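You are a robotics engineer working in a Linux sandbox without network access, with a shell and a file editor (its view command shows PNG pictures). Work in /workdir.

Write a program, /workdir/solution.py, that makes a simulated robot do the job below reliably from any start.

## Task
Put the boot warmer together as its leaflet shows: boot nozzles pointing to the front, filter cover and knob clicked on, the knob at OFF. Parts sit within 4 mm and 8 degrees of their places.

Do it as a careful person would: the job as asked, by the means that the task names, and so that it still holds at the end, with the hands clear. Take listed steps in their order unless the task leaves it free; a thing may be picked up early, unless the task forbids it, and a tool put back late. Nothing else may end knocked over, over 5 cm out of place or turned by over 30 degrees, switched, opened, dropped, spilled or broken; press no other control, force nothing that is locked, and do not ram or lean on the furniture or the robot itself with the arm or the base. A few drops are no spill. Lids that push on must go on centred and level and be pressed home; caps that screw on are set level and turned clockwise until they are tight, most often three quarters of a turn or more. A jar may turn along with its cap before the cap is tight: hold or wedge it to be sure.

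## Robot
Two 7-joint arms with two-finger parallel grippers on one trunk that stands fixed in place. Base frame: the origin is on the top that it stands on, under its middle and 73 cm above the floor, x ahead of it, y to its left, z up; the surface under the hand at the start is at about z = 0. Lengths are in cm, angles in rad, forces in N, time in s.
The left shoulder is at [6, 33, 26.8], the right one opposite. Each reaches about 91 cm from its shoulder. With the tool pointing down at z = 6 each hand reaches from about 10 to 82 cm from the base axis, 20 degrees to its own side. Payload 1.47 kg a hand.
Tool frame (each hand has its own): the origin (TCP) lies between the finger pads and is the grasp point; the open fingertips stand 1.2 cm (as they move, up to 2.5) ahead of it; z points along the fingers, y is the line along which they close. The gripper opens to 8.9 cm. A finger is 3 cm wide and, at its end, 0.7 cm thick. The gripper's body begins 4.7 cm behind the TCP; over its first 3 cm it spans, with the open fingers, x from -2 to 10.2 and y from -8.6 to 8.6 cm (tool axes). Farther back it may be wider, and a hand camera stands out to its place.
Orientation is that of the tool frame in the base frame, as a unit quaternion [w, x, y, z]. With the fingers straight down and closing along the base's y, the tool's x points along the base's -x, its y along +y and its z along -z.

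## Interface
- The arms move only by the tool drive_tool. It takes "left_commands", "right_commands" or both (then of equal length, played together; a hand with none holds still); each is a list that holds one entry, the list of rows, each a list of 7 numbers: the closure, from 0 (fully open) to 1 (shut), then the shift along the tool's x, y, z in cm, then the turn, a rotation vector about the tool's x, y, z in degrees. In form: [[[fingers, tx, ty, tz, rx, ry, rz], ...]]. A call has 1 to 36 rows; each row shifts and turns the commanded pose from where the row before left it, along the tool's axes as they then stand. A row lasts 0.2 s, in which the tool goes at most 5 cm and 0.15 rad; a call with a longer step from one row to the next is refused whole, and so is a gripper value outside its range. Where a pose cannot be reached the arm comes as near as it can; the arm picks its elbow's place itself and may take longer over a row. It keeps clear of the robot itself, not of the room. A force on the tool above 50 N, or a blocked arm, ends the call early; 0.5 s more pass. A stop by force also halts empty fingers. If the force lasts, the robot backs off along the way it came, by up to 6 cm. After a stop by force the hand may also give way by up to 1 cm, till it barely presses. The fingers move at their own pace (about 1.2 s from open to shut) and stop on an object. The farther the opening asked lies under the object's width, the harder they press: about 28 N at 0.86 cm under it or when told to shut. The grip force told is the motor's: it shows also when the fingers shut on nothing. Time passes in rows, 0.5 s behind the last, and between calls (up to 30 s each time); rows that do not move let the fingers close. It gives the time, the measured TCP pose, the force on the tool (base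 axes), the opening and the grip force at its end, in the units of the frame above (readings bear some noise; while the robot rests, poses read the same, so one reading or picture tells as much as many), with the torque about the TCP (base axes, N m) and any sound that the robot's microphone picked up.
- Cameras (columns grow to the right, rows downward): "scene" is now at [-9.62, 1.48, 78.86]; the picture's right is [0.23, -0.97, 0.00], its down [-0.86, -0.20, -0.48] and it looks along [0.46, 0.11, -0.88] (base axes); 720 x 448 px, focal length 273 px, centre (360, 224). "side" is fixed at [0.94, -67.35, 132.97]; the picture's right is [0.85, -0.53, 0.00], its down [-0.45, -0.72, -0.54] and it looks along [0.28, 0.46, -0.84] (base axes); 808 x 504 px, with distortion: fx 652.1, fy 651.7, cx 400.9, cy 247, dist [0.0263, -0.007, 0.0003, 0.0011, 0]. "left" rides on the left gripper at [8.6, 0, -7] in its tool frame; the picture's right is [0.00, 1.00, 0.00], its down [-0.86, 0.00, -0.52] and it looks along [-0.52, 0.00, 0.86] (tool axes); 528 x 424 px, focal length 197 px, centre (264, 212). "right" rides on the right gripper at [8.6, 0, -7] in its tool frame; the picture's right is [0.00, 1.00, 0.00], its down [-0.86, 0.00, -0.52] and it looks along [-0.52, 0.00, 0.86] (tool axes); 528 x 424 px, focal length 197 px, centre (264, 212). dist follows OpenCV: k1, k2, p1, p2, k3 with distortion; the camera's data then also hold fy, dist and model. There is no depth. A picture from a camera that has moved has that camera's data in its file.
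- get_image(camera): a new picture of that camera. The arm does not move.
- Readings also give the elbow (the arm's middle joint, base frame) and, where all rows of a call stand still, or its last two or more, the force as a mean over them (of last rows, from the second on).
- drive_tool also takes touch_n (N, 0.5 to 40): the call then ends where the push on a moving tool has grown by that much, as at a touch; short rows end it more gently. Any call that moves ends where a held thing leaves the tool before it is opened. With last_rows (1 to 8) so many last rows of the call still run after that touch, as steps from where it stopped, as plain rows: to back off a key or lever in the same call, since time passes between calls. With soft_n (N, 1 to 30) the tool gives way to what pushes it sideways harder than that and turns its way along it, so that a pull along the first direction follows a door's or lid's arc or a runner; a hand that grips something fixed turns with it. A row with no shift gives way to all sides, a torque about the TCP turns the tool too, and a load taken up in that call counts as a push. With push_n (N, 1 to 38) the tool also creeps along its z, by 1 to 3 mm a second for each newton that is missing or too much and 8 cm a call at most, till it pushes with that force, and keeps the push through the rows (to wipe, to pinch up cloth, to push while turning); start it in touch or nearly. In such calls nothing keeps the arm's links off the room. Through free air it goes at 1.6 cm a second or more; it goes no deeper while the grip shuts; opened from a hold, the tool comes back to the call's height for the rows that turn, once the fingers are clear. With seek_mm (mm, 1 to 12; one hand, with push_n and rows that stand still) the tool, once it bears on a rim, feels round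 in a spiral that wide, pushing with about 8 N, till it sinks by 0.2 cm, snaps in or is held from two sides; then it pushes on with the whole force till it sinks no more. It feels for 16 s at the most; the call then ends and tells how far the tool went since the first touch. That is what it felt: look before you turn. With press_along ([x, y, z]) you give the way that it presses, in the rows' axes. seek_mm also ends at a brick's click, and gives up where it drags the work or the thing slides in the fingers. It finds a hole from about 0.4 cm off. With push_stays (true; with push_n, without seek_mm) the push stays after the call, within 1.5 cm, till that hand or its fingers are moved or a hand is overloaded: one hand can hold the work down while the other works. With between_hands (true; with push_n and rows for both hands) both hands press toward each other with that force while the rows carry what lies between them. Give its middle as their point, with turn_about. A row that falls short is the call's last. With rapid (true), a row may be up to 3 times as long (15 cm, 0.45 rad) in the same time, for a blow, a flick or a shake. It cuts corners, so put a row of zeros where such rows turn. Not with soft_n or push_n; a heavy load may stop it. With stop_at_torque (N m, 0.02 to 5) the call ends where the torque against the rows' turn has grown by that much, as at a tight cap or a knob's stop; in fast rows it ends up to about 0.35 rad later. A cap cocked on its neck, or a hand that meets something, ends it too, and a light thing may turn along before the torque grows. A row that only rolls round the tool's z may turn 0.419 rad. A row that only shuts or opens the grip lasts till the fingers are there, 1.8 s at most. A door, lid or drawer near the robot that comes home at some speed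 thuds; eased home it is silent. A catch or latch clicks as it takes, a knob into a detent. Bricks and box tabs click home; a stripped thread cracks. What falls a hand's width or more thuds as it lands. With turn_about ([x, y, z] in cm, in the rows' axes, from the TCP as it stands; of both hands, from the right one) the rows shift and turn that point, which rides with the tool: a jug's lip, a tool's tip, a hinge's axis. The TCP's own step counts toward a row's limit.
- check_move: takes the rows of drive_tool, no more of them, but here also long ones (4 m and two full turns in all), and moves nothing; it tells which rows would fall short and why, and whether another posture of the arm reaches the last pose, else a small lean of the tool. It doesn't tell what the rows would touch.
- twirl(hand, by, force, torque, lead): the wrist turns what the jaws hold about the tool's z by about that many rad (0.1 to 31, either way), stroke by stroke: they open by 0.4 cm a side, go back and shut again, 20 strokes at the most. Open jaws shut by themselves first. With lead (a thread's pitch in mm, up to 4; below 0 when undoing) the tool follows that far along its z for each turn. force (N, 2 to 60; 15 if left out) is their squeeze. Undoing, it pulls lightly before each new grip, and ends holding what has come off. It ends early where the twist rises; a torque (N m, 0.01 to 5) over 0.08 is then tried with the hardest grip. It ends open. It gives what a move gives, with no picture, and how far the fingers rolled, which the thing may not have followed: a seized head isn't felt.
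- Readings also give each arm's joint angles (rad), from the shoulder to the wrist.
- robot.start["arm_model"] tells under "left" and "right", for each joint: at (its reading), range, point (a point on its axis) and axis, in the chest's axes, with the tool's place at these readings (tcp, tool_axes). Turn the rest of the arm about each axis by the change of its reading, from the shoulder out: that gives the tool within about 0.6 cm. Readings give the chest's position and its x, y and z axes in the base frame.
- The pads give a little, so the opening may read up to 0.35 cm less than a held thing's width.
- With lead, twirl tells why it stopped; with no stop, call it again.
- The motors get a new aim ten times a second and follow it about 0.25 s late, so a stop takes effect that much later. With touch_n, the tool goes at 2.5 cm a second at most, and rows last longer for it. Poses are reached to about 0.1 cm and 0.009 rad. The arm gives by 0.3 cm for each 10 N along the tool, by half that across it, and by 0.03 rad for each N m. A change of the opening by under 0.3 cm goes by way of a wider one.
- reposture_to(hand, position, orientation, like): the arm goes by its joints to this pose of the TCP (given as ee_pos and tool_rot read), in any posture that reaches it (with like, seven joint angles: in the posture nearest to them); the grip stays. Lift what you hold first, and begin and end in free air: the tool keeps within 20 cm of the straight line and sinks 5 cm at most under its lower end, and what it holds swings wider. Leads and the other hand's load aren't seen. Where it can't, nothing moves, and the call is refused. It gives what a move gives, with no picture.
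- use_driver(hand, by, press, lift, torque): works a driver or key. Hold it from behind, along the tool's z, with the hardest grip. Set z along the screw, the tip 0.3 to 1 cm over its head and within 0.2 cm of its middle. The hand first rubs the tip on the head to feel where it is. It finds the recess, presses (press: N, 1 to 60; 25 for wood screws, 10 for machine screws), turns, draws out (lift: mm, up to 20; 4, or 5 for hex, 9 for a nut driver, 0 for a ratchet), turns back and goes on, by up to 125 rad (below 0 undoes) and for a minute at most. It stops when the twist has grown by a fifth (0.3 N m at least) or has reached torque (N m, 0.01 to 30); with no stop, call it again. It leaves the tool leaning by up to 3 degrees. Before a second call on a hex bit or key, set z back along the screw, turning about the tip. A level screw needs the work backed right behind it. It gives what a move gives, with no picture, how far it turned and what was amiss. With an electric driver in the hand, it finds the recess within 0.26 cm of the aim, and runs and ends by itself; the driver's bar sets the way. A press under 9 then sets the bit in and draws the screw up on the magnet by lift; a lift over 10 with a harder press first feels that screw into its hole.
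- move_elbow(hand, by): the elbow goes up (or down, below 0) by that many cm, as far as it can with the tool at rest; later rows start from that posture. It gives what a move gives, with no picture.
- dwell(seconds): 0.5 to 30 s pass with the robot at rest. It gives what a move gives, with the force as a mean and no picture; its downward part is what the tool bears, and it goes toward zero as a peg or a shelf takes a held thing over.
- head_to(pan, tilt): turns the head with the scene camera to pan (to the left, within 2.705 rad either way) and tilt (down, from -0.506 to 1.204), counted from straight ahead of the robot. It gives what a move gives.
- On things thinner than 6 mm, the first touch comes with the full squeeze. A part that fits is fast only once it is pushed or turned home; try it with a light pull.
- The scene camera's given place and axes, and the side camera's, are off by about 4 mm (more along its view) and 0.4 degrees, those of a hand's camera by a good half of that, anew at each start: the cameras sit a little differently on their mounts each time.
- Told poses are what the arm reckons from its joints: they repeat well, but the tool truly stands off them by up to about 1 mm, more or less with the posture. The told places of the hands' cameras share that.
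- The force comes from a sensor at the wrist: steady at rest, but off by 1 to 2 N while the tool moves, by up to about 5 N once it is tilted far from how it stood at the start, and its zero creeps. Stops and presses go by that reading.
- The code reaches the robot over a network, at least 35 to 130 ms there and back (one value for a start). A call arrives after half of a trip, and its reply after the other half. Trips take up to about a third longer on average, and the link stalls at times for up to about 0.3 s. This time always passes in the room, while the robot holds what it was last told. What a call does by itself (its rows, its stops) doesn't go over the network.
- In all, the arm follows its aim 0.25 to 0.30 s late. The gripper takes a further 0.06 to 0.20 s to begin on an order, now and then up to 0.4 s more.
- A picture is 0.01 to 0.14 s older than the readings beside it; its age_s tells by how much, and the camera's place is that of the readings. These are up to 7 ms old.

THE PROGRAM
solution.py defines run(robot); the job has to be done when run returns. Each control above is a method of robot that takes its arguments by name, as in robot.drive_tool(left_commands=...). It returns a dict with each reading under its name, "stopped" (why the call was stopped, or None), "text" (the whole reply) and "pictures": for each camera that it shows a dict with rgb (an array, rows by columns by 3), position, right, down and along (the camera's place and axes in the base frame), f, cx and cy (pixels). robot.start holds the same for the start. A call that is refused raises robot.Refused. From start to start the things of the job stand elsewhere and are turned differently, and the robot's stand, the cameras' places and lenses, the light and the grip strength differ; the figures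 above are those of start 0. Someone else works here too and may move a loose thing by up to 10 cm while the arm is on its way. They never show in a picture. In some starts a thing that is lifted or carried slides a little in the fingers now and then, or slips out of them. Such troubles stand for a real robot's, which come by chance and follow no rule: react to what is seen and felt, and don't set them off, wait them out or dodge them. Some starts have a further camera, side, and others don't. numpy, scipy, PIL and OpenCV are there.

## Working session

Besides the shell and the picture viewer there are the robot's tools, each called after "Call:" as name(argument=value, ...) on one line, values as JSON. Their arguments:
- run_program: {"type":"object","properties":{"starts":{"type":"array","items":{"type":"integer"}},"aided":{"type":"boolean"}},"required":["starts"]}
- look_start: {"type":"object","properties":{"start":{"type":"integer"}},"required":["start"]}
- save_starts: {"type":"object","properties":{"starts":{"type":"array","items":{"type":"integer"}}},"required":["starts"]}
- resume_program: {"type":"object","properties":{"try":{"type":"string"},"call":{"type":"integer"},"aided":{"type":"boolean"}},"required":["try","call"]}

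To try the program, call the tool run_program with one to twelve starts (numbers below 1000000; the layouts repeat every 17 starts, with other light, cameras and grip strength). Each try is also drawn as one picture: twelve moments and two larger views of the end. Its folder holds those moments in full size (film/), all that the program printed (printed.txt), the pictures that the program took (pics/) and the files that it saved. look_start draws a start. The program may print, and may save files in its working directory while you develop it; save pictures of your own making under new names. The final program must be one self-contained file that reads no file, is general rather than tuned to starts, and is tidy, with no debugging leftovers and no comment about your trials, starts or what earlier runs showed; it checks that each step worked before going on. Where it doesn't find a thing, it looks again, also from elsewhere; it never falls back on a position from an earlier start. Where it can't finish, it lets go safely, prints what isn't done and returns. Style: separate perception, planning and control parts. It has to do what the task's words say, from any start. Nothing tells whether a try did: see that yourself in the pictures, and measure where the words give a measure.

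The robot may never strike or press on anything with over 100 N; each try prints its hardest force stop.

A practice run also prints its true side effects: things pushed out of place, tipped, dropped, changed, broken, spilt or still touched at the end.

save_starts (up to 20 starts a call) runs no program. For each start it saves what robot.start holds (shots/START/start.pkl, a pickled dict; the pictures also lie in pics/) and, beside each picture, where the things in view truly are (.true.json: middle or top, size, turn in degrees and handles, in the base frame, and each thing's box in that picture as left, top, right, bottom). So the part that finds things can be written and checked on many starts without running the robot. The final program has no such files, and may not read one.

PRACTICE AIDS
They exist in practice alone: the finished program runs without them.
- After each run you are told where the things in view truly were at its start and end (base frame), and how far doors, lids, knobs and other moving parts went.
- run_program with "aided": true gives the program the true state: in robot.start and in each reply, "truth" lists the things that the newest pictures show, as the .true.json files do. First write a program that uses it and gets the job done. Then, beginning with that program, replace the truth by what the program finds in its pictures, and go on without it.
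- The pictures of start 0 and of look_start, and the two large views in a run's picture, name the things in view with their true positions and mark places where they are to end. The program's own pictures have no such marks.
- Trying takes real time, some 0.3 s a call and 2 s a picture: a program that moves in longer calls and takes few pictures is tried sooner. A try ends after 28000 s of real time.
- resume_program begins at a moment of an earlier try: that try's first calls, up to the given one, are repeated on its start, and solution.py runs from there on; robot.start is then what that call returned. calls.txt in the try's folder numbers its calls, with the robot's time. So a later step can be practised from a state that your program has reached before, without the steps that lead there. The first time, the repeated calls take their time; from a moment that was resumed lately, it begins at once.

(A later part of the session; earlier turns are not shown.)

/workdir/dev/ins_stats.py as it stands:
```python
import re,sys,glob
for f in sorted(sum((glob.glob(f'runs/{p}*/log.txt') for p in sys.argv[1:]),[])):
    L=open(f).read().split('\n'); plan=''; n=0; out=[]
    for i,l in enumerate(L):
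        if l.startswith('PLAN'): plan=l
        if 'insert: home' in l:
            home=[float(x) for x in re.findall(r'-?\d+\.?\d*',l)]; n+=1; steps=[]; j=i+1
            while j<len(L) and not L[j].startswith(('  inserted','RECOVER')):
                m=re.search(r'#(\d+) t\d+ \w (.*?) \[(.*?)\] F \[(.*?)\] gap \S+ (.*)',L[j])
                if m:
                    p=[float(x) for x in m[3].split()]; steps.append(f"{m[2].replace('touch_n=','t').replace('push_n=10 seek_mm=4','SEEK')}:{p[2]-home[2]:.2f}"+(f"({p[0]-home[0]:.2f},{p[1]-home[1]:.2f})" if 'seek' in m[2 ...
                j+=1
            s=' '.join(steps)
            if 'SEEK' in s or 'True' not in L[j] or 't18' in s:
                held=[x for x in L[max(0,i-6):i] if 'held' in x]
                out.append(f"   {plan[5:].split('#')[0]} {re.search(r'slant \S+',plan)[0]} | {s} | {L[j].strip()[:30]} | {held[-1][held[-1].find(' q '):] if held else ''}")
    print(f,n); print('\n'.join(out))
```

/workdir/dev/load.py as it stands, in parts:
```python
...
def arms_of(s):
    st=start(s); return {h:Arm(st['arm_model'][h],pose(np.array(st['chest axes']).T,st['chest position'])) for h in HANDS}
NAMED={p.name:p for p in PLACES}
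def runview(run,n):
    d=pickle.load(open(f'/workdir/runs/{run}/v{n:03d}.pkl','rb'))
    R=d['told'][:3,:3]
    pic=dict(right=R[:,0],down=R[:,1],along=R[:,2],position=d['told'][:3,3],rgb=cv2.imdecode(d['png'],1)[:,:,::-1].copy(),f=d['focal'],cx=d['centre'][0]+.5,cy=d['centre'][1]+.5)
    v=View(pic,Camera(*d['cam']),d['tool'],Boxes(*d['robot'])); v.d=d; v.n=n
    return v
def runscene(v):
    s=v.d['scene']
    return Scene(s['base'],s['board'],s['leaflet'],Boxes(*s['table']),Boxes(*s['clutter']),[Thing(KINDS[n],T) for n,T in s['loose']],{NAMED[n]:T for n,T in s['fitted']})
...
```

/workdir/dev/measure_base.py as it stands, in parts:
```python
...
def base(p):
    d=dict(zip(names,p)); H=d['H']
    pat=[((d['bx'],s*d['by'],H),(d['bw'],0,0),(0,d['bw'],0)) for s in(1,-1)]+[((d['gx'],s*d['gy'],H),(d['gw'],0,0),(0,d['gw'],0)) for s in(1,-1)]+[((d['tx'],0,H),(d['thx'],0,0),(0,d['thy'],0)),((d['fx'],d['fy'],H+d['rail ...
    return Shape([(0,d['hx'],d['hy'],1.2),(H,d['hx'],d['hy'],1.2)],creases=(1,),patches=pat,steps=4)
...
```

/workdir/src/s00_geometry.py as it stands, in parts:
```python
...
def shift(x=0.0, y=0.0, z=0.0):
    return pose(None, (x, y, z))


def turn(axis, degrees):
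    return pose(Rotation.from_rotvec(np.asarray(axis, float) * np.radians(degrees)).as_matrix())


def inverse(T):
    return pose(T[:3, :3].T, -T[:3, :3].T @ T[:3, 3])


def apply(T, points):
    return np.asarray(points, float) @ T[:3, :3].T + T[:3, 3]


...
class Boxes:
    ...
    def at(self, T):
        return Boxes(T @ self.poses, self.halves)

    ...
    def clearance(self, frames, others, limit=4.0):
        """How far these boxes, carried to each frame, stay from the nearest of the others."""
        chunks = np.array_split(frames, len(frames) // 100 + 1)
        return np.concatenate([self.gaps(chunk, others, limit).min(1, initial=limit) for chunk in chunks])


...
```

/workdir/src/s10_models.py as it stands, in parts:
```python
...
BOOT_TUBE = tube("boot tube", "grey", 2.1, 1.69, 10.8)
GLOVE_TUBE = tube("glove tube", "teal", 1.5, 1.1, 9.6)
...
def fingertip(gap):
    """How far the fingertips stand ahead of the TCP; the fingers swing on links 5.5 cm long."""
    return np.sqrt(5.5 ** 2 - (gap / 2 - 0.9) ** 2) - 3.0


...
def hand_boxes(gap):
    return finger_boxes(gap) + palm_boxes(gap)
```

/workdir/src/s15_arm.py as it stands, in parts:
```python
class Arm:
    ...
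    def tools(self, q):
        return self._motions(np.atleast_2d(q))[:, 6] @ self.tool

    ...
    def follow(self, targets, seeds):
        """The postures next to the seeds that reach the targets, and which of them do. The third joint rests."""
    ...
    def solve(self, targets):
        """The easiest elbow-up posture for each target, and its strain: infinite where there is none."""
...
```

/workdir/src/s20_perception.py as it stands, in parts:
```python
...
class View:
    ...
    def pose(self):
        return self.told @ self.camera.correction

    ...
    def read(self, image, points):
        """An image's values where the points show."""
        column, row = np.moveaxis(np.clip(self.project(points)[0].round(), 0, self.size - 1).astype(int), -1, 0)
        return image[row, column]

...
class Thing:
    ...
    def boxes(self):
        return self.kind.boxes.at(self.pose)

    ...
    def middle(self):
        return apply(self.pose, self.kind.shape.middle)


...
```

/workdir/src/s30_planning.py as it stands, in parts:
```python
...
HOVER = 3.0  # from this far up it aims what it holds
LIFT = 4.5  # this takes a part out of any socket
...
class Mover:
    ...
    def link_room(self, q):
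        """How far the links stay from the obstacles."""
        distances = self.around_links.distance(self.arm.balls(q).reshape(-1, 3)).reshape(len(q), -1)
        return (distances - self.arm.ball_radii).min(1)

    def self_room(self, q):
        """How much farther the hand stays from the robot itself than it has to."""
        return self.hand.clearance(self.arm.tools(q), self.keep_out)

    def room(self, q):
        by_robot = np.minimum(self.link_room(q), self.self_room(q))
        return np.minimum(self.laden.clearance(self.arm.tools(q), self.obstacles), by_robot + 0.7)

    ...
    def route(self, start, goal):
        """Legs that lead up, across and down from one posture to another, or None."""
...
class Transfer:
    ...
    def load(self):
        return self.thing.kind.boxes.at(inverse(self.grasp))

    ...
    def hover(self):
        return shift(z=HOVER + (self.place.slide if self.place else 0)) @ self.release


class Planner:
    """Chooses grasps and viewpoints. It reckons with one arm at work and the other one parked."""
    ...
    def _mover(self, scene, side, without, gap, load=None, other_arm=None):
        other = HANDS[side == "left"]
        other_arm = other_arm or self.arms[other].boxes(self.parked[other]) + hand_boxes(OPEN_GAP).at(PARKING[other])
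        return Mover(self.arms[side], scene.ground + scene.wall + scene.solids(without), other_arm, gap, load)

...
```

View /tmp/m.png

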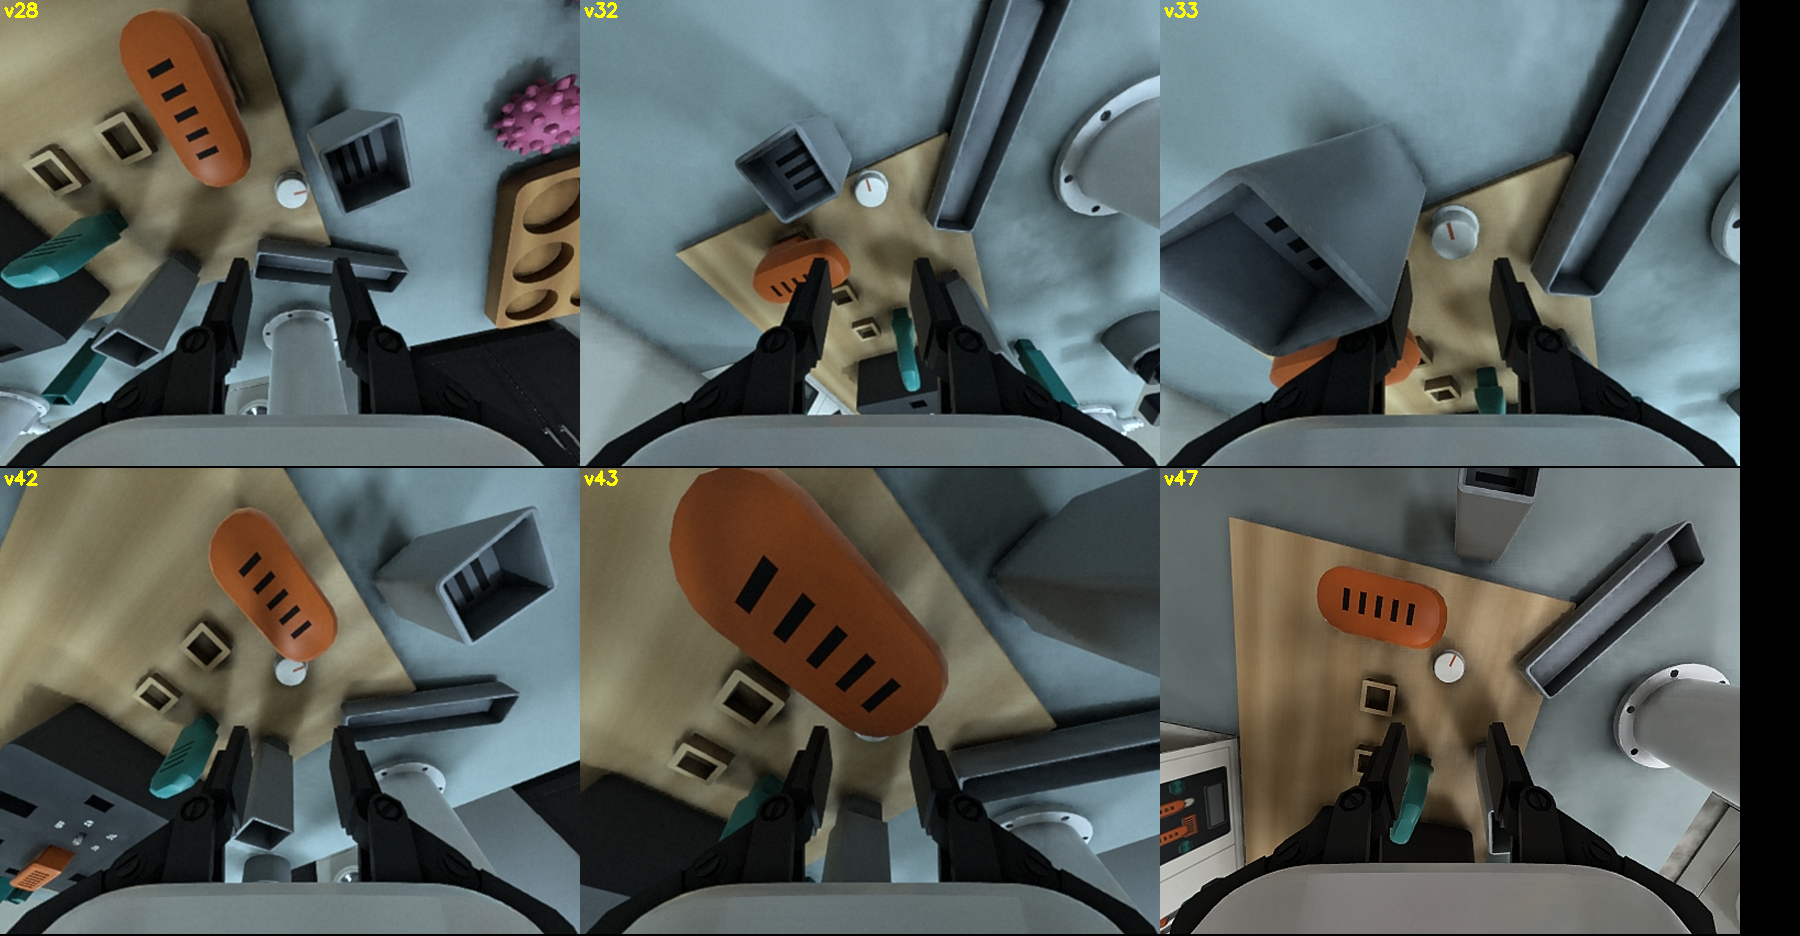

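```bash
cd /workdir && cat > /tmp/a.py <<'EOF'
exec(open('/workdir/dev/load.py').read())
v=runview('015_start45',33); s=runscene(v)
T=v.tool.copy(); print(T[:3,:3], T[:3,3]); T[:3,3]=[30.04,-39.31,6.07]
tube=[t for t in s.loose if t.kind is BOOT_TUBE and t.middle[1]<-40][0]
print(tube.pose)
H=hand_boxes(4.42)
for k in range(len(H.poses)): print(k,H[[k]].clearance(T[None],tube.boxes,3))
top=apply(tube.pose,[(x,y,10.8) for x in(-2.1,2.1) for y in(-2.1,2.1)])
print(apply(inverse(T),top))
true=shift(32.1,-45.3,0)@turn(Z,94); top=apply(true,[(x,y,10.8) for x in(-2.1,2.1) for y in(-2.1,2.1)])
print(apply(inverse(T),top))
print(fingertip(4.42))
T2=T.copy(); T2[2,3]=4.3
print([H[[k]].clearance(T2[None],tube.boxes,3)[0].round(2) for k in range(len(H.poses))])
EOF
python /tmp/a.py; sed -n 95,200p src/s00_geometry.py
```

```text
[[-0.38 -0.92  0.  ]
 [-0.92  0.38  0.  ]
 [-0.   -0.   -1.  ]] [ 30.09 -39.25   7.43]
[[  1.    -0.08  -0.    32.29]
 [  0.08   1.    -0.   -45.21]
 [  0.     0.     1.    -0.01]
 [  0.     0.     0.     1.  ]]
0 [3.]
1 [3.]
2 [3.]
3 [3.]
4 [1.2]
5 [0.98]
6 [0.55]
7 [0.29]
8 [0.29]
9 [0.29]
10 [2.98]
11 [3.]
12 [3.]
13 [3.]
[[ 7.43 -3.41 -4.72]
 [ 3.68 -1.51 -4.72]
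 [ 5.53 -7.15 -4.72]
 [ 1.79 -5.25 -4.72]]
[[ 5.69 -7.01 -4.73]
 [ 7.56 -3.25 -4.74]
 [ 1.93 -5.14 -4.73]
 [ 3.8  -1.38 -4.73]]
2.341713208325584
[np.float64(3.0), np.float64(3.0), np.float64(3.0), np.float64(3.0), np.float64(1.2), np.float64(0.97), np.float64(0.54), np.float64(0.28), np.float64(0.28), np.float64(0.28), np.float64(1.21), np.float64(3.0), np.float64(2.16), np.float64(3.0)]
    """Oriented boxes, for tests of distance and of the line of sight."""

    def __init__(self, poses=(), halves=()):
        self.poses = np.array(poses, float).reshape(-1, 4, 4)
        self.halves = np.array(halves, float).reshape(-1, 3)

    @classmethod
    def spanning(cls, *spans):
        """Boxes along the axes, each given as (x0, x1, y0, y1, z0, z1)."""
        spans = np.array(spans, float).reshape(-1, 3, 2)
        return cls([pose(None, s.mean(1)) for s in spans], np.abs(spans[:, :, 1] - spans[:, :, 0]) / 2)

    def __add__(self, other):
        return Boxes(np.concatenate([self.poses, other.poses]), np.concatenate([self.halves, other.halves]))

    def __len__(self):
        return len(self.halves)

    def __getitem__(self, which):
        return Boxes(self.poses[which], self.halves[which])

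    def at(self, T):
        return Boxes(T @ self.poses, self.halves)

    def grown(self, by):
        return Boxes(self.poses, np.maximum(self.halves + by, 0.01))

    def _local(self, points):
        return (points[None] - self.poses[:, None, :3, 3]) @ self.poses[:, :3, :3]

    def distances(self, points):
        """Signed distances, boxes by points."""
        over = np.abs(self._local(points)) - self.halves[:, None]
        outside = np.maximum(over, 0)
        return np.sqrt(np.einsum("bpk,bpk->bp", outside, outside)) + np.minimum(over.max(2), 0)

    def distance(self, points):
        """The signed distance from each point to the nearest box."""
        return self.distances(points).min(0) if len(self) else np.full(len(points), np.inf)

    def near(self, point, radius):
        return self[self.distances(np.asarray(point, float)[None])[:, 0] < radius]

    def hide(self, eye, points):
        """Which points are hidden from the eye."""
        return self.depth(eye, points - eye) < 1

    def depth(self, eye, rays):
        """After how many of its own lengths each ray from the eye meets a box."""
        depth = np.full(len(rays), np.inf)
        if not len(rays):
            return depth
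        directions = unit(rays)
        offsets = self.poses[:, :3, 3] - eye
        spread = np.linalg.norm(self.halves, axis=1) / np.linalg.norm(offsets, axis=1)
        widest = np.where(spread < 1, np.sqrt(np.maximum(1 - spread ** 2, 0)), -1)
        box, ray = np.nonzero(unit(offsets) @ directions.T >= widest[:, None])
        origins = np.einsum("bk,bkj->bj", -offsets, self.poses[:, :3, :3])[box]
        local = np.einsum("pk,pkj->pj", rays[ray], self.poses[box, :3, :3]) + 1e-12
        a, b = (-self.halves[box] - origins) / local, (self.halves[box] - origins) / local
        enter, leave = np.minimum(a, b).max(1), np.maximum(a, b).min(1)
        hit = (enter < leave) & (enter > 0)
        np.minimum.at(depth, ray[hit], enter[hit])
        return depth

    def corners(self):
        signs = np.array(list(itertools.product((-1, 1), repeat=3)))
        return (signs * self.halves[:, None]) @ self.poses[:, :3, :3].transpose(0, 2, 1) + self.poses[:, None, :3, 3]

    def surface(self, spacing):
        """Points spread over the faces."""
        points = []
        for T, half in zip(self.poses, self.halves):
            ticks = [np.linspace(-1, 1, int(np.ceil(2 * h / spacing)) + 1) for h in half]
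            grid = np.stack(np.meshgrid(*ticks), -1).reshape(-1, 3)
            points.append(apply(T, grid[np.abs(grid).max(1) > 0.999] * half))
        return np.concatenate(points)

    def gaps(self, frames, others, limit):
        """How far these boxes, carried to each frame, stay from each of the others, up to a limit."""
        gaps = np.full((len(frames), len(others)), float(limit))
        if not len(self) or not gaps.size:
            return gaps
        poses = frames[:, None] @ self.poses
        rough = others.distances(poses[..., :3, 3].reshape(-1, 3)).reshape(len(others), len(frames), len(self))
        k, n, m = np.nonzero(rough - np.linalg.norm(self.halves, axis=1) < limit)
        A, B = poses[n, m], others.poses[k]
        R = A[:, :3, :3].transpose(0, 2, 1) @ B[:, :3, :3]
        offset = (B[:, None, :3, 3] - A[:, None, :3, 3]) @ A[:, :3, :3]
        theirs = R.transpose(0, 2, 1)
        across = np.cross(np.eye(3)[None, :, None], theirs[:, None]).reshape(-1, 9, 3) + 1e-6 * X
        axes = np.concatenate([np.broadcast_to(np.eye(3), R.shape), theirs, unit(across)], 1)
        apart = (np.abs((axes * offset).sum(2)) - (np.abs(axes) * self.halves[m, None]).sum(2)
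                 - (np.abs(axes @ R) * others.halves[k, None]).sum(2))
        np.minimum.at(gaps, (n, k), apart.max(1))
        return gaps

    def clearance(self, frames, others, limit=4.0):
        """How far these boxes, carried to each frame, stay from the nearest of the others."""
        chunks = np.array_split(frames, len(frames) // 100 + 1)
        return np.concatenate([self.gaps(chunk, others, limit).min(1, initial=limit) for chunk in chunks])


class Shape:
    """A skin over a stack of rounded rectangles, with dark patches on it.
```

```bash
cd /workdir && cat src/s15_arm.py | sed -n 1,100p; ls runs/015_start40 | head -20; head -c 600 runs/015_start40/printed.txt; cat dev/t_plan.py
```

```text
class Arm:
    """The kinematics of one arm, worked out for many postures at a time."""

    LEVER = 30.0  # cm that weigh as much as one radian

    def __init__(self, model, chest):
        self.zero = np.array(model["at"], float)
        self.low, self.high = np.array(model["range"], float).T
        self.points = apply(chest, model["point"])
        self.axes = unit(np.array(model["axis"]) @ chest[:3, :3].T)
        self.tool = chest @ pose(Rotation.from_matrix(np.array(model["tool_axes"]).T).as_matrix(), model["tcp"])
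        self.shoulder = self.points[1]
        _, shoulder, crook, elbow, wrist, _, flange = self.points
        back = self.axes[4] * np.sign(self.axes[4] @ (elbow - wrist))
        self.housing = Boxes([shift(*shoulder) @ turn(Z, a) for a in range(0, 180, 30)], [(9.6, 2.6, 6.5)] * 6)
        balls = [(1, (shoulder + crook) / 2 + 3 * self.axes[1], 8.0), (2, crook, 7.0), (2, elbow, 9.0),
                 (3, wrist + 27 * back, 7.0), (3, wrist + 18 * back, 6.5), (4, wrist + 9 * back, 7.5), (4, wrist, 7.5),
                 (5, flange - 9 * self.tool[:3, 2], 5.5), (5, flange - 3 * self.tool[:3, 2], 4.8)]
        self.ball_links, self.ball_centres, self.ball_radii = (np.array(column) for column in zip(*balls))

    def _motions(self, q):
        """How each link has moved from the model's posture."""
        R = Rotation.from_rotvec(((q - self.zero)[..., None] * self.axes).reshape(-1, 3)).as_matrix()
        M = np.tile(np.eye(4), (len(q), 7, 1, 1))
        M[..., :3, :3] = R.reshape(-1, 7, 3, 3)
        M[..., :3, 3] = self.points - np.einsum("njab,jb->nja", M[..., :3, :3], self.points)
        for j in range(1, 7):
            M[:, j] = M[:, j - 1] @ M[:, j]
        return M

    def tools(self, q):
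        return self._motions(np.atleast_2d(q))[:, 6] @ self.tool

    def balls(self, q):
        """The centres of the balls that wrap the links."""
        M = self._motions(np.atleast_2d(q))[:, self.ball_links]
        return np.einsum("njab,jb->nja", M[..., :3, :3], self.ball_centres) + M[..., :3, 3]

    def boxes(self, q):
        """Boxes over the links, from the wrist back, and over the shoulder's housing."""
        cubes = Boxes([shift(*c) for c in self.balls(q)[0]], np.repeat(0.85 * self.ball_radii[:, None], 3, 1))
        return cubes[::-1] + self.housing

    def _jacobians(self, q):
        M = self._motions(q)
        tools = M[:, 6] @ self.tool
        axes = np.einsum("njab,jb->nja", M[..., :3, :3], self.axes)
        levers = tools[:, None, :3, 3] - np.einsum("njab,jb->nja", M[..., :3, :3], self.points) - M[..., :3, 3]
        return tools, np.concatenate([np.cross(axes, levers) / self.LEVER, axes], 2).transpose(0, 2, 1)

    def follow(self, targets, seeds):
        """The postures next to the seeds that reach the targets, and which of them do. The third joint rests."""
        q = np.array(np.broadcast_to(seeds, (len(targets), 7)))
        miss = np.ones(len(q))
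        for _ in range(40):
            busy = np.nonzero(miss > 3e-4)[0]
            if not len(busy):
                break
            tools, J = self._jacobians(q[busy])
            J[:, :, 2] = 0
            error = np.c_[(targets[busy, :3, 3] - tools[:, :3, 3]) / self.LEVER,
                          rotation_vector(targets[busy, :3, :3] @ tools[:, :3, :3].transpose(0, 2, 1))]
            miss[busy] = np.linalg.norm(error, axis=1)
            JT = J.transpose(0, 2, 1)
            step = (JT @ np.linalg.solve(J @ JT + 1e-3 * np.eye(6), error[..., None]))[..., 0]
            q[busy] += step * np.minimum(1, 0.6 / (np.abs(step).max(1, keepdims=True) + 1e-9))
        return q, (miss < 2e-3) & self._within(q)

    def _within(self, q):
        return ((q > self.low + 0.08) & (q < self.high - 0.08)).all(1)

    def solve(self, targets):
        """The easiest elbow-up posture for each target, and its strain: infinite where there is none."""
        best, least = np.zeros((len(targets), 7)), np.full(len(targets), np.inf)
        wrists = targets[:, :3, 3] - 25 * targets[:, :3, 2] - self.shoulder
        for roll in (0.0, 1.3, -1.3):
            todo = np.nonzero(least > 0.6)[0]
            if not len(todo):
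                break
            seeds = np.tile([0, 0, 0, 1.3, roll, 1.3, 0], (len(todo), 1))
            seeds[:, 0] = self.axes[0, 2] * np.arctan2(wrists[todo, 1], wrists[todo, 0])
            turned = self.tools(seeds)[:, :3, :3].transpose(0, 2, 1) @ targets[todo, :3, :3]
            seeds[:, 6] = (self.axes[6] @ self.tool[:3, 2]
                           * np.arctan2(turned[:, 1, 0] - turned[:, 0, 1], turned[:, 0, 0] + turned[:, 1, 1]))
            q, _ = self.follow(targets[todo], seeds)
            q[:, 4::2] = (q[:, 4::2] + np.pi) % (2 * np.pi) - np.pi
            q, reached = self.follow(targets[todo], np.clip(q, self.low, self.high))
            strain = np.where(reached, self.strain(q), np.inf)
            better = strain < least[todo]
            best[todo[better]], least[todo[better]] = q[better], strain[better]
        return best, least

    def strain(self, q):
        """Grows near the joints' stops, near singular postures and with a twisted forearm."""
        room = np.minimum(q - self.low, self.high - q)
        agility = np.linalg.svd(self._jacobians(q)[1], compute_uv=False)[:, -1]
        return ((np.maximum(1 - room / 0.5, 0) ** 2).sum(1) * 2 + np.maximum(1 - agility / 0.25, 0) ** 2 * 4
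                + 0.12 * q[:, 4] ** 2 + 0.02 * q[:, 6] ** 2)
calls.txt
film
film.png
log.txt
pics
printed.txt
solution.py
v000.pkl
v001.pkl
v002.pkl
v003.pkl
v004.pkl
v005.pkl
v006.pkl
v007.pkl
v008.pkl
v009.pkl
v010.pkl
v011.pkl
v012.pkl
Setback: a catch has come undone.
Setback: the right hand finds no way.
Stopped because there is no room to set the glove tube down. Not done: right glove tube, left glove paddle, right glove paddle.
[87 views, 1467s, cpu 176s]
exec(open('/workdir/dev/load.py').read())
def slant(T): return np.degrees(np.arccos(np.clip(-T[2,2],-1,1)))
def desc(t):
    p=t.thing.pose@t.grasp; g=t.goal@t.grasp
    return f"{t.side[0]} {t.thing.kind.name} {t.thing.middle.round(0)} cost {t.cost:.1f} w {t.width} slant {slant(p):.0f}/{slant(g):.0f} pt {apply(t.grasp,(0,0,fingertip(t.width)-0.6)).round(1)}"
for s in map(int,sys.argv[1:]):
    scene=full_scene(s); P=Planner(arms_of(s)); t0=time.time(); busy=None; out=[]
    for th in scene.loose:
        if th.kind in(TROUGH,FILTER) and 0.3>abs(th.pose[2,2]) or th.kind is FILTER:
            long=th.pose[:3,1]; th.pose=settled(th.kind,pose(np.array([np.cross(long,Z),long,Z]).T,th.middle-th.kind.shape.middle),scene)
            if th.kind is TROUGH: th.pose[2,3]=1.2
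    for step in [PLACES]:
        for place in step:
            for attempt in range(4):
                t1=time.time(); t=P.next_transfer(scene,place,busy)
                if t is None:
                    th=[th for th in scene.loose if th.kind is place.kind][0]
                    out.append(f'  {place.name}: STUCK {th.middle.round(0)} {th.pose[2,:3].round(2)}')
                    pickle.dump(([(x.kind.name,x.pose) for x in scene.loose],[(p.name,x) for p,x in scene.fitted.items()]),open(f'/tmp/stuck{s}.pkl','wb'))
                    scene.loose.remove(th); scene.fitted[place]=place.pose; break
                busy=t.side
                if t.place:
                    if t.cost>3 or time.time()-t1>8: out.append(f"  {place.name}: {desc(t)} {time.time()-t1:.0f}s")
                    scene.loose.remove(t.thing); scene.fitted[place]=inverse(scene.base)@t.goal; break
                out.append(f"  {place.name}: {'DRAG' if t.drags else 'DETOUR'} {desc(t)} -> {t.goal[:3,3].round(0)} axis {t.goal[:3,2].round(1)} {time.time()-t1:.0f}s"); t.thing.pose=t.goal
    print('==',s,round(time.time()-t0)); print('\n'.join(out),flush=True)
```

```bash
cd /workdir && cat > /tmp/a.py <<'EOF'
exec(open('/workdir/dev/load.py').read())
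arms=arms_of(6); P=Planner(arms)
v0=runview('015_start40',84); s0=runscene(v0); print([ (t.kind.name,t.middle.round(1)) for t in s0.loose],[p.name for p in s0.fitted])
v=runview('015_start40',86); s=runscene(v)
arm=arms['right']; print(v.d['joints'], v.tool[:3,:3].round(2))
th=[t for t in s.loose if t.kind is GLOVE_TUBE][0]; print(th.middle)
pick=v.tool.copy(); pick[:3,3]=[22.2,32.48,9.97]
s.loose.remove(th); grasp=inverse(th.pose)@pick
load=th.kind.boxes.at(inverse(grasp))
m=P._mover(s,'right',None,2.96,load)
q,ok=arm.follow((shift(z=LIFT)@pick)[None],v.d['joints']); print(q,ok)
place=NAMED['right glove tube']
for S in place.turns:
    goal=s.base@place.pose@S; hover=shift(z=HOVER+place.slide)@goal@grasp
    g,st=arm.solve(hover[None]); 
    if np.isfinite(st[0]): print('goal',g,st,m.room(g), m.route(q[0],g[0]) is not None)
print('start room',m.room(q),m.link_room(q),m.self_room(q))
T=arm.tools(q)[0]
above,reached=arm.follow(np.array([shift(z=r)@T for r in np.arange(0,30,1.25)]),q[0])
print(reached); print(m.room(above)); print(m.link_room(above)); print(m.self_room(above))
EOF
python /tmp/a.py
```

```text
[('glove paddle', array([26. , 52.3,  1.3])), ('glove tube', array([21.5, 32.9,  6. ])), ('glove paddle', array([ 26.4, -19.6,   5.9]))] ['air filter', 'filter cover', 'knob', 'drip trough', 'left lower boot tube', 'right lower boot tube', 'left upper boot tube', 'right upper boot tube', 'left boot nozzle', 'right boot nozzle', 'left glove tube']
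[1.12 0.78 0.01 1.23 0.56 1.18 1.35] [[ 0.78 -0.43 -0.45]
 [-0.37 -0.9   0.22]
 [-0.5  -0.01 -0.87]]
[21.29 32.99  5.86]
[[1.16 0.77 0.01 1.24 0.57 1.16 1.38]] [ True]
goal [[ 0.4  -0.47  0.    2.67  0.67  0.84  1.53]] [0.1] [3.] True
goal [[0.49 0.11 0.   1.99 0.24 1.52 0.41]] [0.01] [-0.79] True
goal [[ 0.88  0.04  0.    2.08 -0.33  1.45 -0.58]] [0.02] [-3.03] False
goal [[ 0.83 -0.57  0.    2.77 -0.64  0.66 -1.86]] [0.23] [1.17] False
start room [1.53] [4.78] [0.83]
[ True  True  True  True  True  True  True  True  True  True  True  True  True  True  True  True False False False False False False False False]
[ 1.53  0.91  0.28 -0.18 -0.18 -0.18 -0.18 -0.18 -0.18 -0.18 -0.18 -0.18 -0.18 -0.18 -0.18 -0.18 -0.18 -0.42 -0.32 -0.36  0.4   0.82  1.66  2.29]
[4.78 4.85 4.93 5.01 5.09 5.18 5.27 5.36 5.45 5.54 5.64 5.73 5.82 5.92 6.02 6.13 6.33 6.49 6.48 5.39 6.78 6.59 6.33 6.23]
[ 0.83  0.21 -0.42 -0.88 -0.88 -0.88 -0.88 -0.88 -0.88 -0.88 -0.88 -0.88 -0.88 -0.88 -0.88 -0.88 -0.88 -1.12 -1.02 -1.06 -0.3   0.12  0.96  1.59]
```

```bash
cd /workdir && cat > dev/q_stats.py <<'EOF'
import re,sys,glob,collections,numpy as np
D=collections.defaultdict(list)
for f in sorted(sum((glob.glob(f'/workdir/runs/{r}_start*/log.txt') for r in sys.argv[1:]),[])):
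    for l in open(f):
        m=re.match(r'  (polish|held|standing) (.*?) v([\d,]+) (?:at \[.*?\] )?q ([\d.]+) n (\d+)',l)
        if m:
            n=len(m[3].split(',')); D[(m[1],m[2],'survey' if n>3 else 'multi' if n==3 else 'one/two')].append((float(m[4]),f.split('/')[-2][4:],m[3].split(',')[0]))
for k in sorted(D):
    v=sorted(D[k]); print(k,len(v),'median',np.median([a[0] for a in v]).round(2),'lowest',[f'{a[0]} {a[1][5:]}:{a[2]}' for a in v[:4]])
EOF
python dev/q_stats.py 015; python dev/ins_stats.py 015 | tail -40
```

```text
('held', 'air filter', 'one/two') 12 median 0.82 lowest ['0.73 43:39', '0.76 37:22', '0.77 35:22', '0.78 46:22']
('held', 'boot nozzle', 'one/two') 24 median 0.71 lowest ['0.63 38:61', '0.65 41:72', '0.67 45:82', '0.68 34:67']
('held', 'boot tube', 'one/two') 62 median 0.64 lowest ['0.46 36:38', '0.51 37:42', '0.51 41:68', '0.52 37:41']
('held', 'drip trough', 'one/two') 16 median 0.69 lowest ['0.52 46:50', '0.57 35:39', '0.62 34:38', '0.64 42:39']
('held', 'filter cover', 'one/two') 16 median 0.88 lowest ['0.83 34:30', '0.84 38:26', '0.85 40:33', '0.86 37:26']
('held', 'glove paddle', 'one/two') 46 median 0.63 lowest ['0.53 38:73', '0.53 38:74', '0.55 38:78', '0.56 46:99']
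('held', 'glove tube', 'one/two') 28 median 0.64 lowest ['0.57 37:80', '0.58 37:81', '0.58 38:65', '0.59 35:72']
('held', 'timer knob', 'one/two') 22 median 0.56 lowest ['0.48 34:34', '0.5 41:32', '0.52 35:30', '0.52 46:43']
('polish', 'air filter', 'multi') 1 median 0.69 lowest ['0.69 43:22']
('polish', 'air filter', 'one/two') 26 median 0.76 lowest ['0.71 43:37', '0.72 35:20', '0.72 36:20', '0.72 43:37']
('polish', 'air filter', 'survey') 12 median 0.53 lowest ['0.45 36:0', '0.5 40:0', '0.51 38:0', '0.52 41:0']
('polish', 'boot nozzle', 'multi') 9 median 0.7 lowest ['0.41 45:34', '0.44 45:39', '0.46 45:29', '0.47 45:44']
('polish', 'boot nozzle', 'one/two') 48 median 0.72 lowest ['0.61 34:65', '0.61 38:59', '0.61 38:59', '0.64 34:65']
('polish', 'boot nozzle', 'survey') 24 median 0.67 lowest ['0.54 45:0', '0.56 38:0', '0.56 49:0', '0.58 36:0']
('polish', 'boot tube', 'multi') 22 median 0.61 lowest ['0.13 43:22', '0.4 45:39', '0.41 45:29', '0.42 45:44']
('polish', 'boot tube', 'one/two') 113 median 0.66 lowest ['0.47 36:40', '0.5 34:40', '0.5 37:55', '0.51 38:39']
('polish', 'boot tube', 'survey') 49 median 0.55 lowest ['0.41 36:0', '0.41 38:0', '0.41 45:0', '0.42 34:0']
('polish', 'drip trough', 'multi') 12 median 0.59 lowest ['0.14 49:35', '0.53 38:32', '0.54 45:44', '0.56 45:29']
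('polish', 'drip trough', 'one/two') 28 median 0.69 lowest ['0.46 41:35', '0.53 35:33', '0.56 46:48', '0.56 46:48']
('polish', 'drip trough', 'survey') 12 median 0.55 lowest ['0.4 38:0', '0.46 34:0', '0.52 37:0', '0.52 49:0']
('polish', 'filter cover', 'multi') 6 median 0.78 lowest ['0.08 46:26', '0.73 46:26', '0.77 40:28', '0.78 43:22']
('polish', 'filter cover', 'one/two') 31 median 0.81 lowest ['0.71 38:24', '0.72 38:24', '0.72 41:24', '0.73 34:28']
('polish', 'filter cover', 'survey') 12 median 0.7 lowest ['0.62 36:0', '0.65 38:0', '0.67 35:0', '0.68 40:0']
('polish', 'glove paddle', 'multi') 14 median 0.7 lowest ['0.47 46:26', '0.51 45:44', '0.62 37:83', '0.66 34:83']
('polish', 'glove paddle', 'one/two') 70 median 0.68 lowest ['0.47 36:72', '0.52 36:76', '0.52 38:76', '0.53 36:76']
('polish', 'glove paddle', 'survey') 24 median 0.59 lowest ['0.38 36:0', '0.43 38:0', '0.47 38:0', '0.48 37:0']
('polish', 'glove tube', 'multi') 7 median 0.6 lowest ['0.52 41:62', '0.58 37:83', '0.59 37:88', '0.6 49:35']
('polish', 'glove tube', 'one/two') 52 median 0.62 lowest ['0.39 38:63', '0.43 36:60', '0.44 37:91', '0.45 41:78']
('polish', 'glove tube', 'survey') 24 median 0.54 lowest ['0.37 45:0', '0.43 38:0', '0.43 41:0', '0.47 34:0']
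('polish', 'timer knob', 'multi') 6 median 0.33 lowest ['0.11 45:39', '0.32 45:34', '0.33 45:29', '0.33 45:39']
('polish', 'timer knob', 'one/two') 29 median 0.58 lowest ['0.44 38:28', '0.49 43:52', '0.49 45:42', '0.5 46:41']
('polish', 'timer knob', 'survey') 12 median 0.55 lowest ['0.41 45:0', '0.47 38:0', '0.53 34:0', '0.53 40:0']
('standing', 'air filter', 'one/two') 12 median 0.7 lowest ['0.56 36:23', '0.62 38:23', '0.62 41:23', '0.68 37:23']
('standing', 'air filter', 'survey') 11 median 0.0 lowest ['0.0 34:102', '0.0 35:90', '0.0 36:80', '0.0 37:121']
('standing', 'boot nozzle', 'multi') 1 median 0.7 lowest ['0.7 37:71']
('standing', 'boot nozzle', 'one/two') 24 median 0.71 lowest ['0.61 37:70', '0.65 36:59', '0.65 38:62', '0.66 49:65']
('standing', 'boot nozzle', 'survey') 22 median 0.71 lowest ['0.64 36:80', '0.65 34:102', '0.66 36:80', '0.66 41:95']
('standing', 'boot tube', 'multi') 5 median 0.56 lowest ['0.4 45:77', '0.52 41:57', '0.56 49:115', '0.65 43:129']
('standing', 'boot tube', 'one/two') 103 median 0.65 lowest ['0.0 34:57', '0.0 40:65', '0.42 45:76', '0.44 37:69']
('standing', 'boot tube', 'survey') 44 median 0.54 lowest ['0.39 36:80', '0.42 37:121', '0.46 35:90', '0.47 41:95']
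('standing', 'drip trough', 'one/two') 12 median 0.85 lowest ['0.72 38:38', '0.77 34:39', '0.8 46:51', '0.81 42:41']
('standing', 'drip trough', 'survey') 11 median 0.76 lowest ['0.62 36:80', '0.64 34:102', '0.67 41:95', '0.73 38:80']
('standing', 'filter cover', 'one/two') 15 median 0.85 lowest ['0.76 34:31', '0.77 38:27', '0.82 37:27', '0.82 45:27']
('standing', 'filter cover', 'survey') 11 median 0.82 lowest ['0.78 46:108', '0.79 34:102', '0.81 36:80', '0.81 42:97']
('standing', 'glove paddle', 'multi') 3 median 0.63 lowest ['0.49 34:99', '0.63 37:101', '0.69 35:83']
('standing', 'glove paddle', 'one/two') 21 median 0.58 lowest ['0.45 36:79', '0.45 38:79', '0.47 38:75', '0.53 34:82']
('standing', 'glove paddle', 'survey') 22 median 0.7 lowest ['0.6 34:102', '0.61 34:102', '0.61 36:80', '0.62 36:80']
('standing', 'glove tube', 'multi') 11 median 0.55 lowest ['0.46 36:84', '0.51 36:87', '0.52 37:128', '0.52 41:99']
('standing', 'glove tube', 'one/two') 58 median 0.58 lowest ['0.38 38:74', '0.4 36:78', '0.41 38:73', '0.42 38:78']
('standing', 'glove tube', 'survey') 22 median 0.53 lowest ['0.38 34:102', '0.4 36:80', '0.41 36:80', '0.44 37:121']
('standing', 'timer knob', 'one/two') 12 median 0.56 lowest ['0.52 36:31', '0.52 38:31', '0.53 34:35', '0.53 37:31']
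('standing', 'timer knob', 'survey') 11 median 0.65 lowest ['0.57 34:102', '0.57 36:80', '0.6 41:95', '0.63 43:125']
   right lower boot tube  slant 0/0 | t5:2.95 t5:0.09 t10:0.09 | inserted 0.09127855702559273 |  q 0.69 n 236 in tool [ 0.06  0.02 -0.04] [ 0.1  0.3 -0.1] err [0.08 0.   0.12] yaw 1/0 tilt 0.7/0
   left upper boot tube  slant 15/15 | t5:2.82 t5:0.02 t10:0.02 | inserted 0.019504602856283526 |  q 0.76 n 197 in tool [-0.01  0.01  0.02] [ 0.1 -0.1 -0.2] err [0.   0.05 0.05] yaw 0/-90 tilt 0.1/0
   right upper boot tube  slant 15/15 | t5:2.90 t5:2.20 t10:2.19 SEEK:0.06(-0.27,0.43) t10:0.04 | inserted 0.04309412696985504 |  q 0.67 n 211 in tool [ 0.12 -0.1  -0.13] [ 0.5 -0.2  0.1] err [-0.17  0.28 -0.  ] yaw 90/180 tilt 0.5/0
   left boot nozzle  slant 0/0 | t5:2.90 t5:0.07 t10:0.07 | inserted 0.0747531327612343 |  q 0.67 n 241 in tool [ 0.06 -0.07 -0.07] [-0.3 -0.2 -0. ] err [0.15 0.13 0.16] yaw 0/0 tilt 0.4/0
   right boot nozzle  slant 0/0 | t5:2.90 t5:0.15 t10:0.14 | inserted 0.1389515465667408 |  q 0.71 n 230 in tool [-0.01 -0.01 -0.15] [ 0.2 -0.5  0.3] err [0.05 0.09 0.18] yaw -0/0 tilt 0.7/1
   left glove tube  slant 15/15 | t5:2.93 t5:2.08 t10:0.06 | inserted 0.0619724588229662 |  q 0.66 n 128 in tool [ 0.03  0.03 -0.08] [-0.6  0.6  0.3] err [0.07 0.15 0.04] yaw 90/180 tilt 0.7/1
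   right glove tube  slant 15/15 | t5:2.87 t5:0.03 t10:0.03 | inserted 0.03444129064528312 |  q 0.71 n 128 in tool [0.   0.03 0.05] [-0.   0.3 -0.2] err [0.02 0.07 0.07] yaw 0/-90 tilt 0.5/0
   left glove paddle  slant 0/0 | t5:2.84 t5:0.10 t10:0.11 | inserted 0.11155881428461711 |  q 0.63 n 97 in tool [ 0.12 -0.06 -0.11] [ 0.9 -0.4 -0. ] err [0.05 0.15 0.11] yaw 0/0 tilt 1.0/1
   right glove paddle  slant 0/0 | t5:2.89 t5:-0.08 t10:-0.08 | inserted -0.07967494489377103 |  q 0.63 n 84 in tool [0.01 0.01 0.02] [-0.   0.  -0.2] err [ 0.1   0.03 -0.08] yaw -179/1 tilt 0.1/0
runs/015_start46/log.txt 15
   air filter  slant 0/0 | t5:4.51 t5:0.05 t10:0.02 | inserted 0.021568752079081932 |  q 0.78 n 58 in tool [-0.05 -0.01 -0.06] [-0.4 -0.6  0.3] err [-0.03 -0.05  0.05] yaw 0/0 tilt 1.1/1
   filter cover  slant 0/0 | t5:2.27 t5:0.10 snap t10:0.10 | inserted 0 |  q 0.88 n 205 in tool [-0.02  0.04 -0.03] [ 0.1 -0.   0. ] err [0.03 0.03 0.15] yaw 0/0 tilt 0.3/0
   filter cover  slant 0/0 | t5:2.29 t5:0.12 snap t10:0.12 | inserted 0 |  q 0.89 n 217 in tool [ 0.06  0.03 -0.13] [ 0.1  0.4 -0.1] err [ 0.02 -0.01  0.17] yaw 0/0 tilt 0.8/1
   knob  slant 0/0 | t5:1.84 t5:-0.06 snap t10:-0.07 | inserted 0 |  q 0.52 n 67 in tool [0.04 0.08 0.08] [-0.7  0.7 -0.3] err [-0.11 -0.03 -0.06] yaw 0/0 tilt 0.9/0
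   drip trough  slant 25/30 | t5:1.68 t5:0.95 t10:0.50 SEEK:-0.04(-0.23,-0.30) t10:-0.03 | inserted -0.029642005173812436 |  q 0.52 n 609 in tool [-0.01 -0.02 -0.02] [ 0.9  0.2 -0.4] err [-0.02 -0.1   0.02] yaw 180/180 tilt 0.9/1
   left lower boot tube  slant 0/0 | t5:2.92 t5:0.21 t10:0.21 t18:0.21 | inserted 0.20727952663661142 |  q 0.61 n 252 in tool [ 0.03  0.02 -0.  ] [ 0.2 -0.2  0. ] err [ 0.06 -0.02  0.21] yaw 1/181 tilt 0.2/0
   right lower boot tube  slant 0/0 | t5:2.82 t5:0.04 t10:0.03 | inserted 0.033367741361256975 |  q 0.53 n 237 in tool [ 0.07  0.03 -0.09] [0.4 0.2 0.1] err [-0.   -0.04  0.06] yaw 2/-89 tilt 0.6/1
   left upper boot tube  slant 0/0 | t5:2.99 t5:0.05 t10:0.04 | inserted 0.03685930362561862 |  q 0.66 n 221 in tool [ 0.04  0.01 -0.03] [-0.2  0.4 -0.1] err [-0.02 -0.08  0.02] yaw 2/92 tilt 0.4/0
   right upper boot tube  slant 30/60 | t5:2.96 t5:0.14 t10:0.16 | inserted 0.15639477090893195 |  q 0.67 n 271 in tool [-0.02 -0.03 -0.01] [ 0.1  0.2 -0.2] err [-0.03  0.18  0.09] yaw -88/91 tilt 0.1/0
   left boot nozzle  slant 0/0 | t5:2.82 t5:0.10 t10:0.09 | inserted 0.09471911455079862 |  q 0.74 n 199 in tool [ 0.02  0.06 -0.14] [-0.3 -0.2  0.4] err [-0.12 -0.07  0.16] yaw 1/1 tilt 0.3/0
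   right boot nozzle  slant 0/0 | t5:2.85 t5:0.09 t10:0.10 | inserted 0.10302319762341483 |  q 0.70 n 206 in tool [ 0.05  0.08 -0.08] [ 0.1  0.1 -0.4] err [-0.04 -0.1   0.09] yaw 2/2 tilt 0.3/0
   left glove tube  slant 15/15 | t5:2.88 t5:0.02 t10:0.02 | inserted 0.024692289387475697 |  q 0.64 n 130 in tool [0.11 0.03 0.1 ] [0.2 1.1 0.2] err [-0.01 -0.11  0.06] yaw 91/91 tilt 1.3/0
   right glove tube  slant 15/15 | t5:2.83 t5:0.02 t10:0.03 | inserted 0.02921678096589808 |  q 0.63 n 130 in tool [ 0.06 -0.03 -0.06] [-0.   1.4 -0.3] err [0.05 0.12 0.  ] yaw 2/181 tilt 1.5/1
   left glove paddle  slant 0/0 | t5:2.91 t5:0.09 t10:0.07 | inserted 0.0720710820791517 |  q 0.56 n 75 in tool [-0.02 -0.01 -0.05] [ 0.3 -0.2  0.7] err [-0.05 -0.    0.1 ] yaw -179/2 tilt 0.5/1
   right glove paddle  slant 45/45 | t5:2.84 t5:0.12 t10:0.13 | inserted 0.1324373408186439 |  q 0.66 n 171 in tool [ 0.01 -0.03 -0.03] [0.3 0.2 0.4] err [0.03 0.01 0.14] yaw -179/181 tilt 0.1/0
runs/015_start49/log.txt 14
   air filter  slant 0/0 | t5:4.48 t5:0.01 t10:-0.01 | inserted -0.01084415225619928 |  q 0.79 n 58 in tool [-0.07  0.03  0.05] [ 0.7 -0.8  0.1] err [ 0.02 -0.05  0.04] yaw 0/0 tilt 0.9/1
   filter cover  slant 0/0 | t5:2.30 t5:0.11 snap t10:0.11 | inserted 0 |  q 0.89 n 220 in tool [ 0.1   0.04 -0.14] [-0.1  0.3 -0. ] err [-0.01 -0.03  0.12] yaw -0/0 tilt 0.4/0
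   knob  slant 0/0 | t5:1.78 t5:0.87 t10:-0.08 snap | inserted 0 |  q 0.55 n 77 in tool [-0.05  0.03  0.01] [ 0.5 -0.3  0.2] err [ 0.05 -0.07 -0.05] yaw 0/-1 tilt 0.8/2
   drip trough  slant 0/0 | t5:1.69 t5:0.09 t10:0.07 | inserted 0.07176871023115794 |  q 0.76 n 512 in tool [ 0.02  0.04 -0.08] [-0.6  0.6  0.1] err [0.04 0.   0.01] yaw 0/0 tilt 0.9/1
   left lower boot tube  slant 0/0 | t5:2.84 t5:0.01 t10:0.01 | inserted 0.013554780564980717 |  q 0.64 n 217 in tool [0.02 0.04 0.03] [-0.4  0.6 -0.2] err [0.09 0.07 0.04] yaw 1/180 tilt 1.0/0
   right lower boot tube  slant 0/0 | t5:2.92 t5:0.19 t10:0.19 | inserted 0.1901755982784472 |  q 0.60 n 239 in tool [ 0.17  0.01 -0.11] [-0.2  0.5  0.2] err [0.08 0.05 0.2 ] yaw 89/0 tilt 0.4/0
   left upper boot tube  slant 0/0 | t5:2.87 t5:0.19 t10:0.17 | inserted 0.17295299681474674 |  q 0.60 n 241 in tool [ 0.15 -0.04 -0.13] [-0.4 -0.   0.2] err [ 0.02 -0.03  0.17] yaw -91/0 tilt 0.5/0
   right upper boot tube  slant 30/30 | t5:2.88 t5:0.09 t10:0.09 | inserted 0.09149267881361922 |  q 0.78 n 201 in tool [-0.03  0.02  0.  ] [-0.4  0.8 -0. ] err [ 0.   -0.04  0.06] yaw 90/270 tilt 0.9/0
   left boot nozzle  slant 0/0 | t5:2.84 t5:0.14 t10:0.14 | inserted 0.13926887913211772 |  q 0.71 n 219 in tool [ 0.03  0.03 -0.13] [ 0.1 -0.2 -0.3] err [0.03 0.02 0.11] yaw 0/0 tilt 0.2/0
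   right boot nozzle  slant 0/0 | t5:2.82 t5:0.14 t10:0.14 | inserted 0.1443907504467461 |  q 0.71 n 212 in tool [ 0.09  0.   -0.2 ] [ 0.2 -0.3  0.2] err [0.1  0.06 0.18] yaw 0/0 tilt 0.5/0
   left glove tube  slant 30/30 | t5:2.86 t5:0.05 t10:0.05 | inserted 0.05380281475515325 |  q 0.67 n 139 in tool [ 0.07  0.   -0.16] [-1.  -0.   0.5] err [-0.06 -0.03  0.02] yaw -90/180 tilt 1.6/1
   right glove tube  slant 15/75 | t5:2.89 t5:0.08 t10:0.06 | inserted 0.06279887747472301 |  q 0.69 n 209 in tool [-0.04  0.03 -0.  ] [-0.  -0.4  0. ] err [ 0.   -0.02  0.09] yaw -90/180 tilt 0.1/0
   left glove paddle  slant 0/0 | t5:2.83 t5:0.27 t10:0.18 | inserted 0.17835492913783213 |  q 0.62 n 97 in tool [ 0.07 -0.02 -0.05] [ 0.4 -0.4 -0.3] err [0.02 0.05 0.21] yaw -0/-1 tilt 0.7/1
   right glove paddle  slant 0/0 | t5:2.89 t5:0.08 t10:0.08 | inserted 0.07549070876428132 |  q 0.58 n 89 in tool [ 0.16 -0.03  0.03] [-1.2 -1.5 -0.2] err [0.04 0.02 0.  ] yaw -180/180 tilt 2.1/1
```

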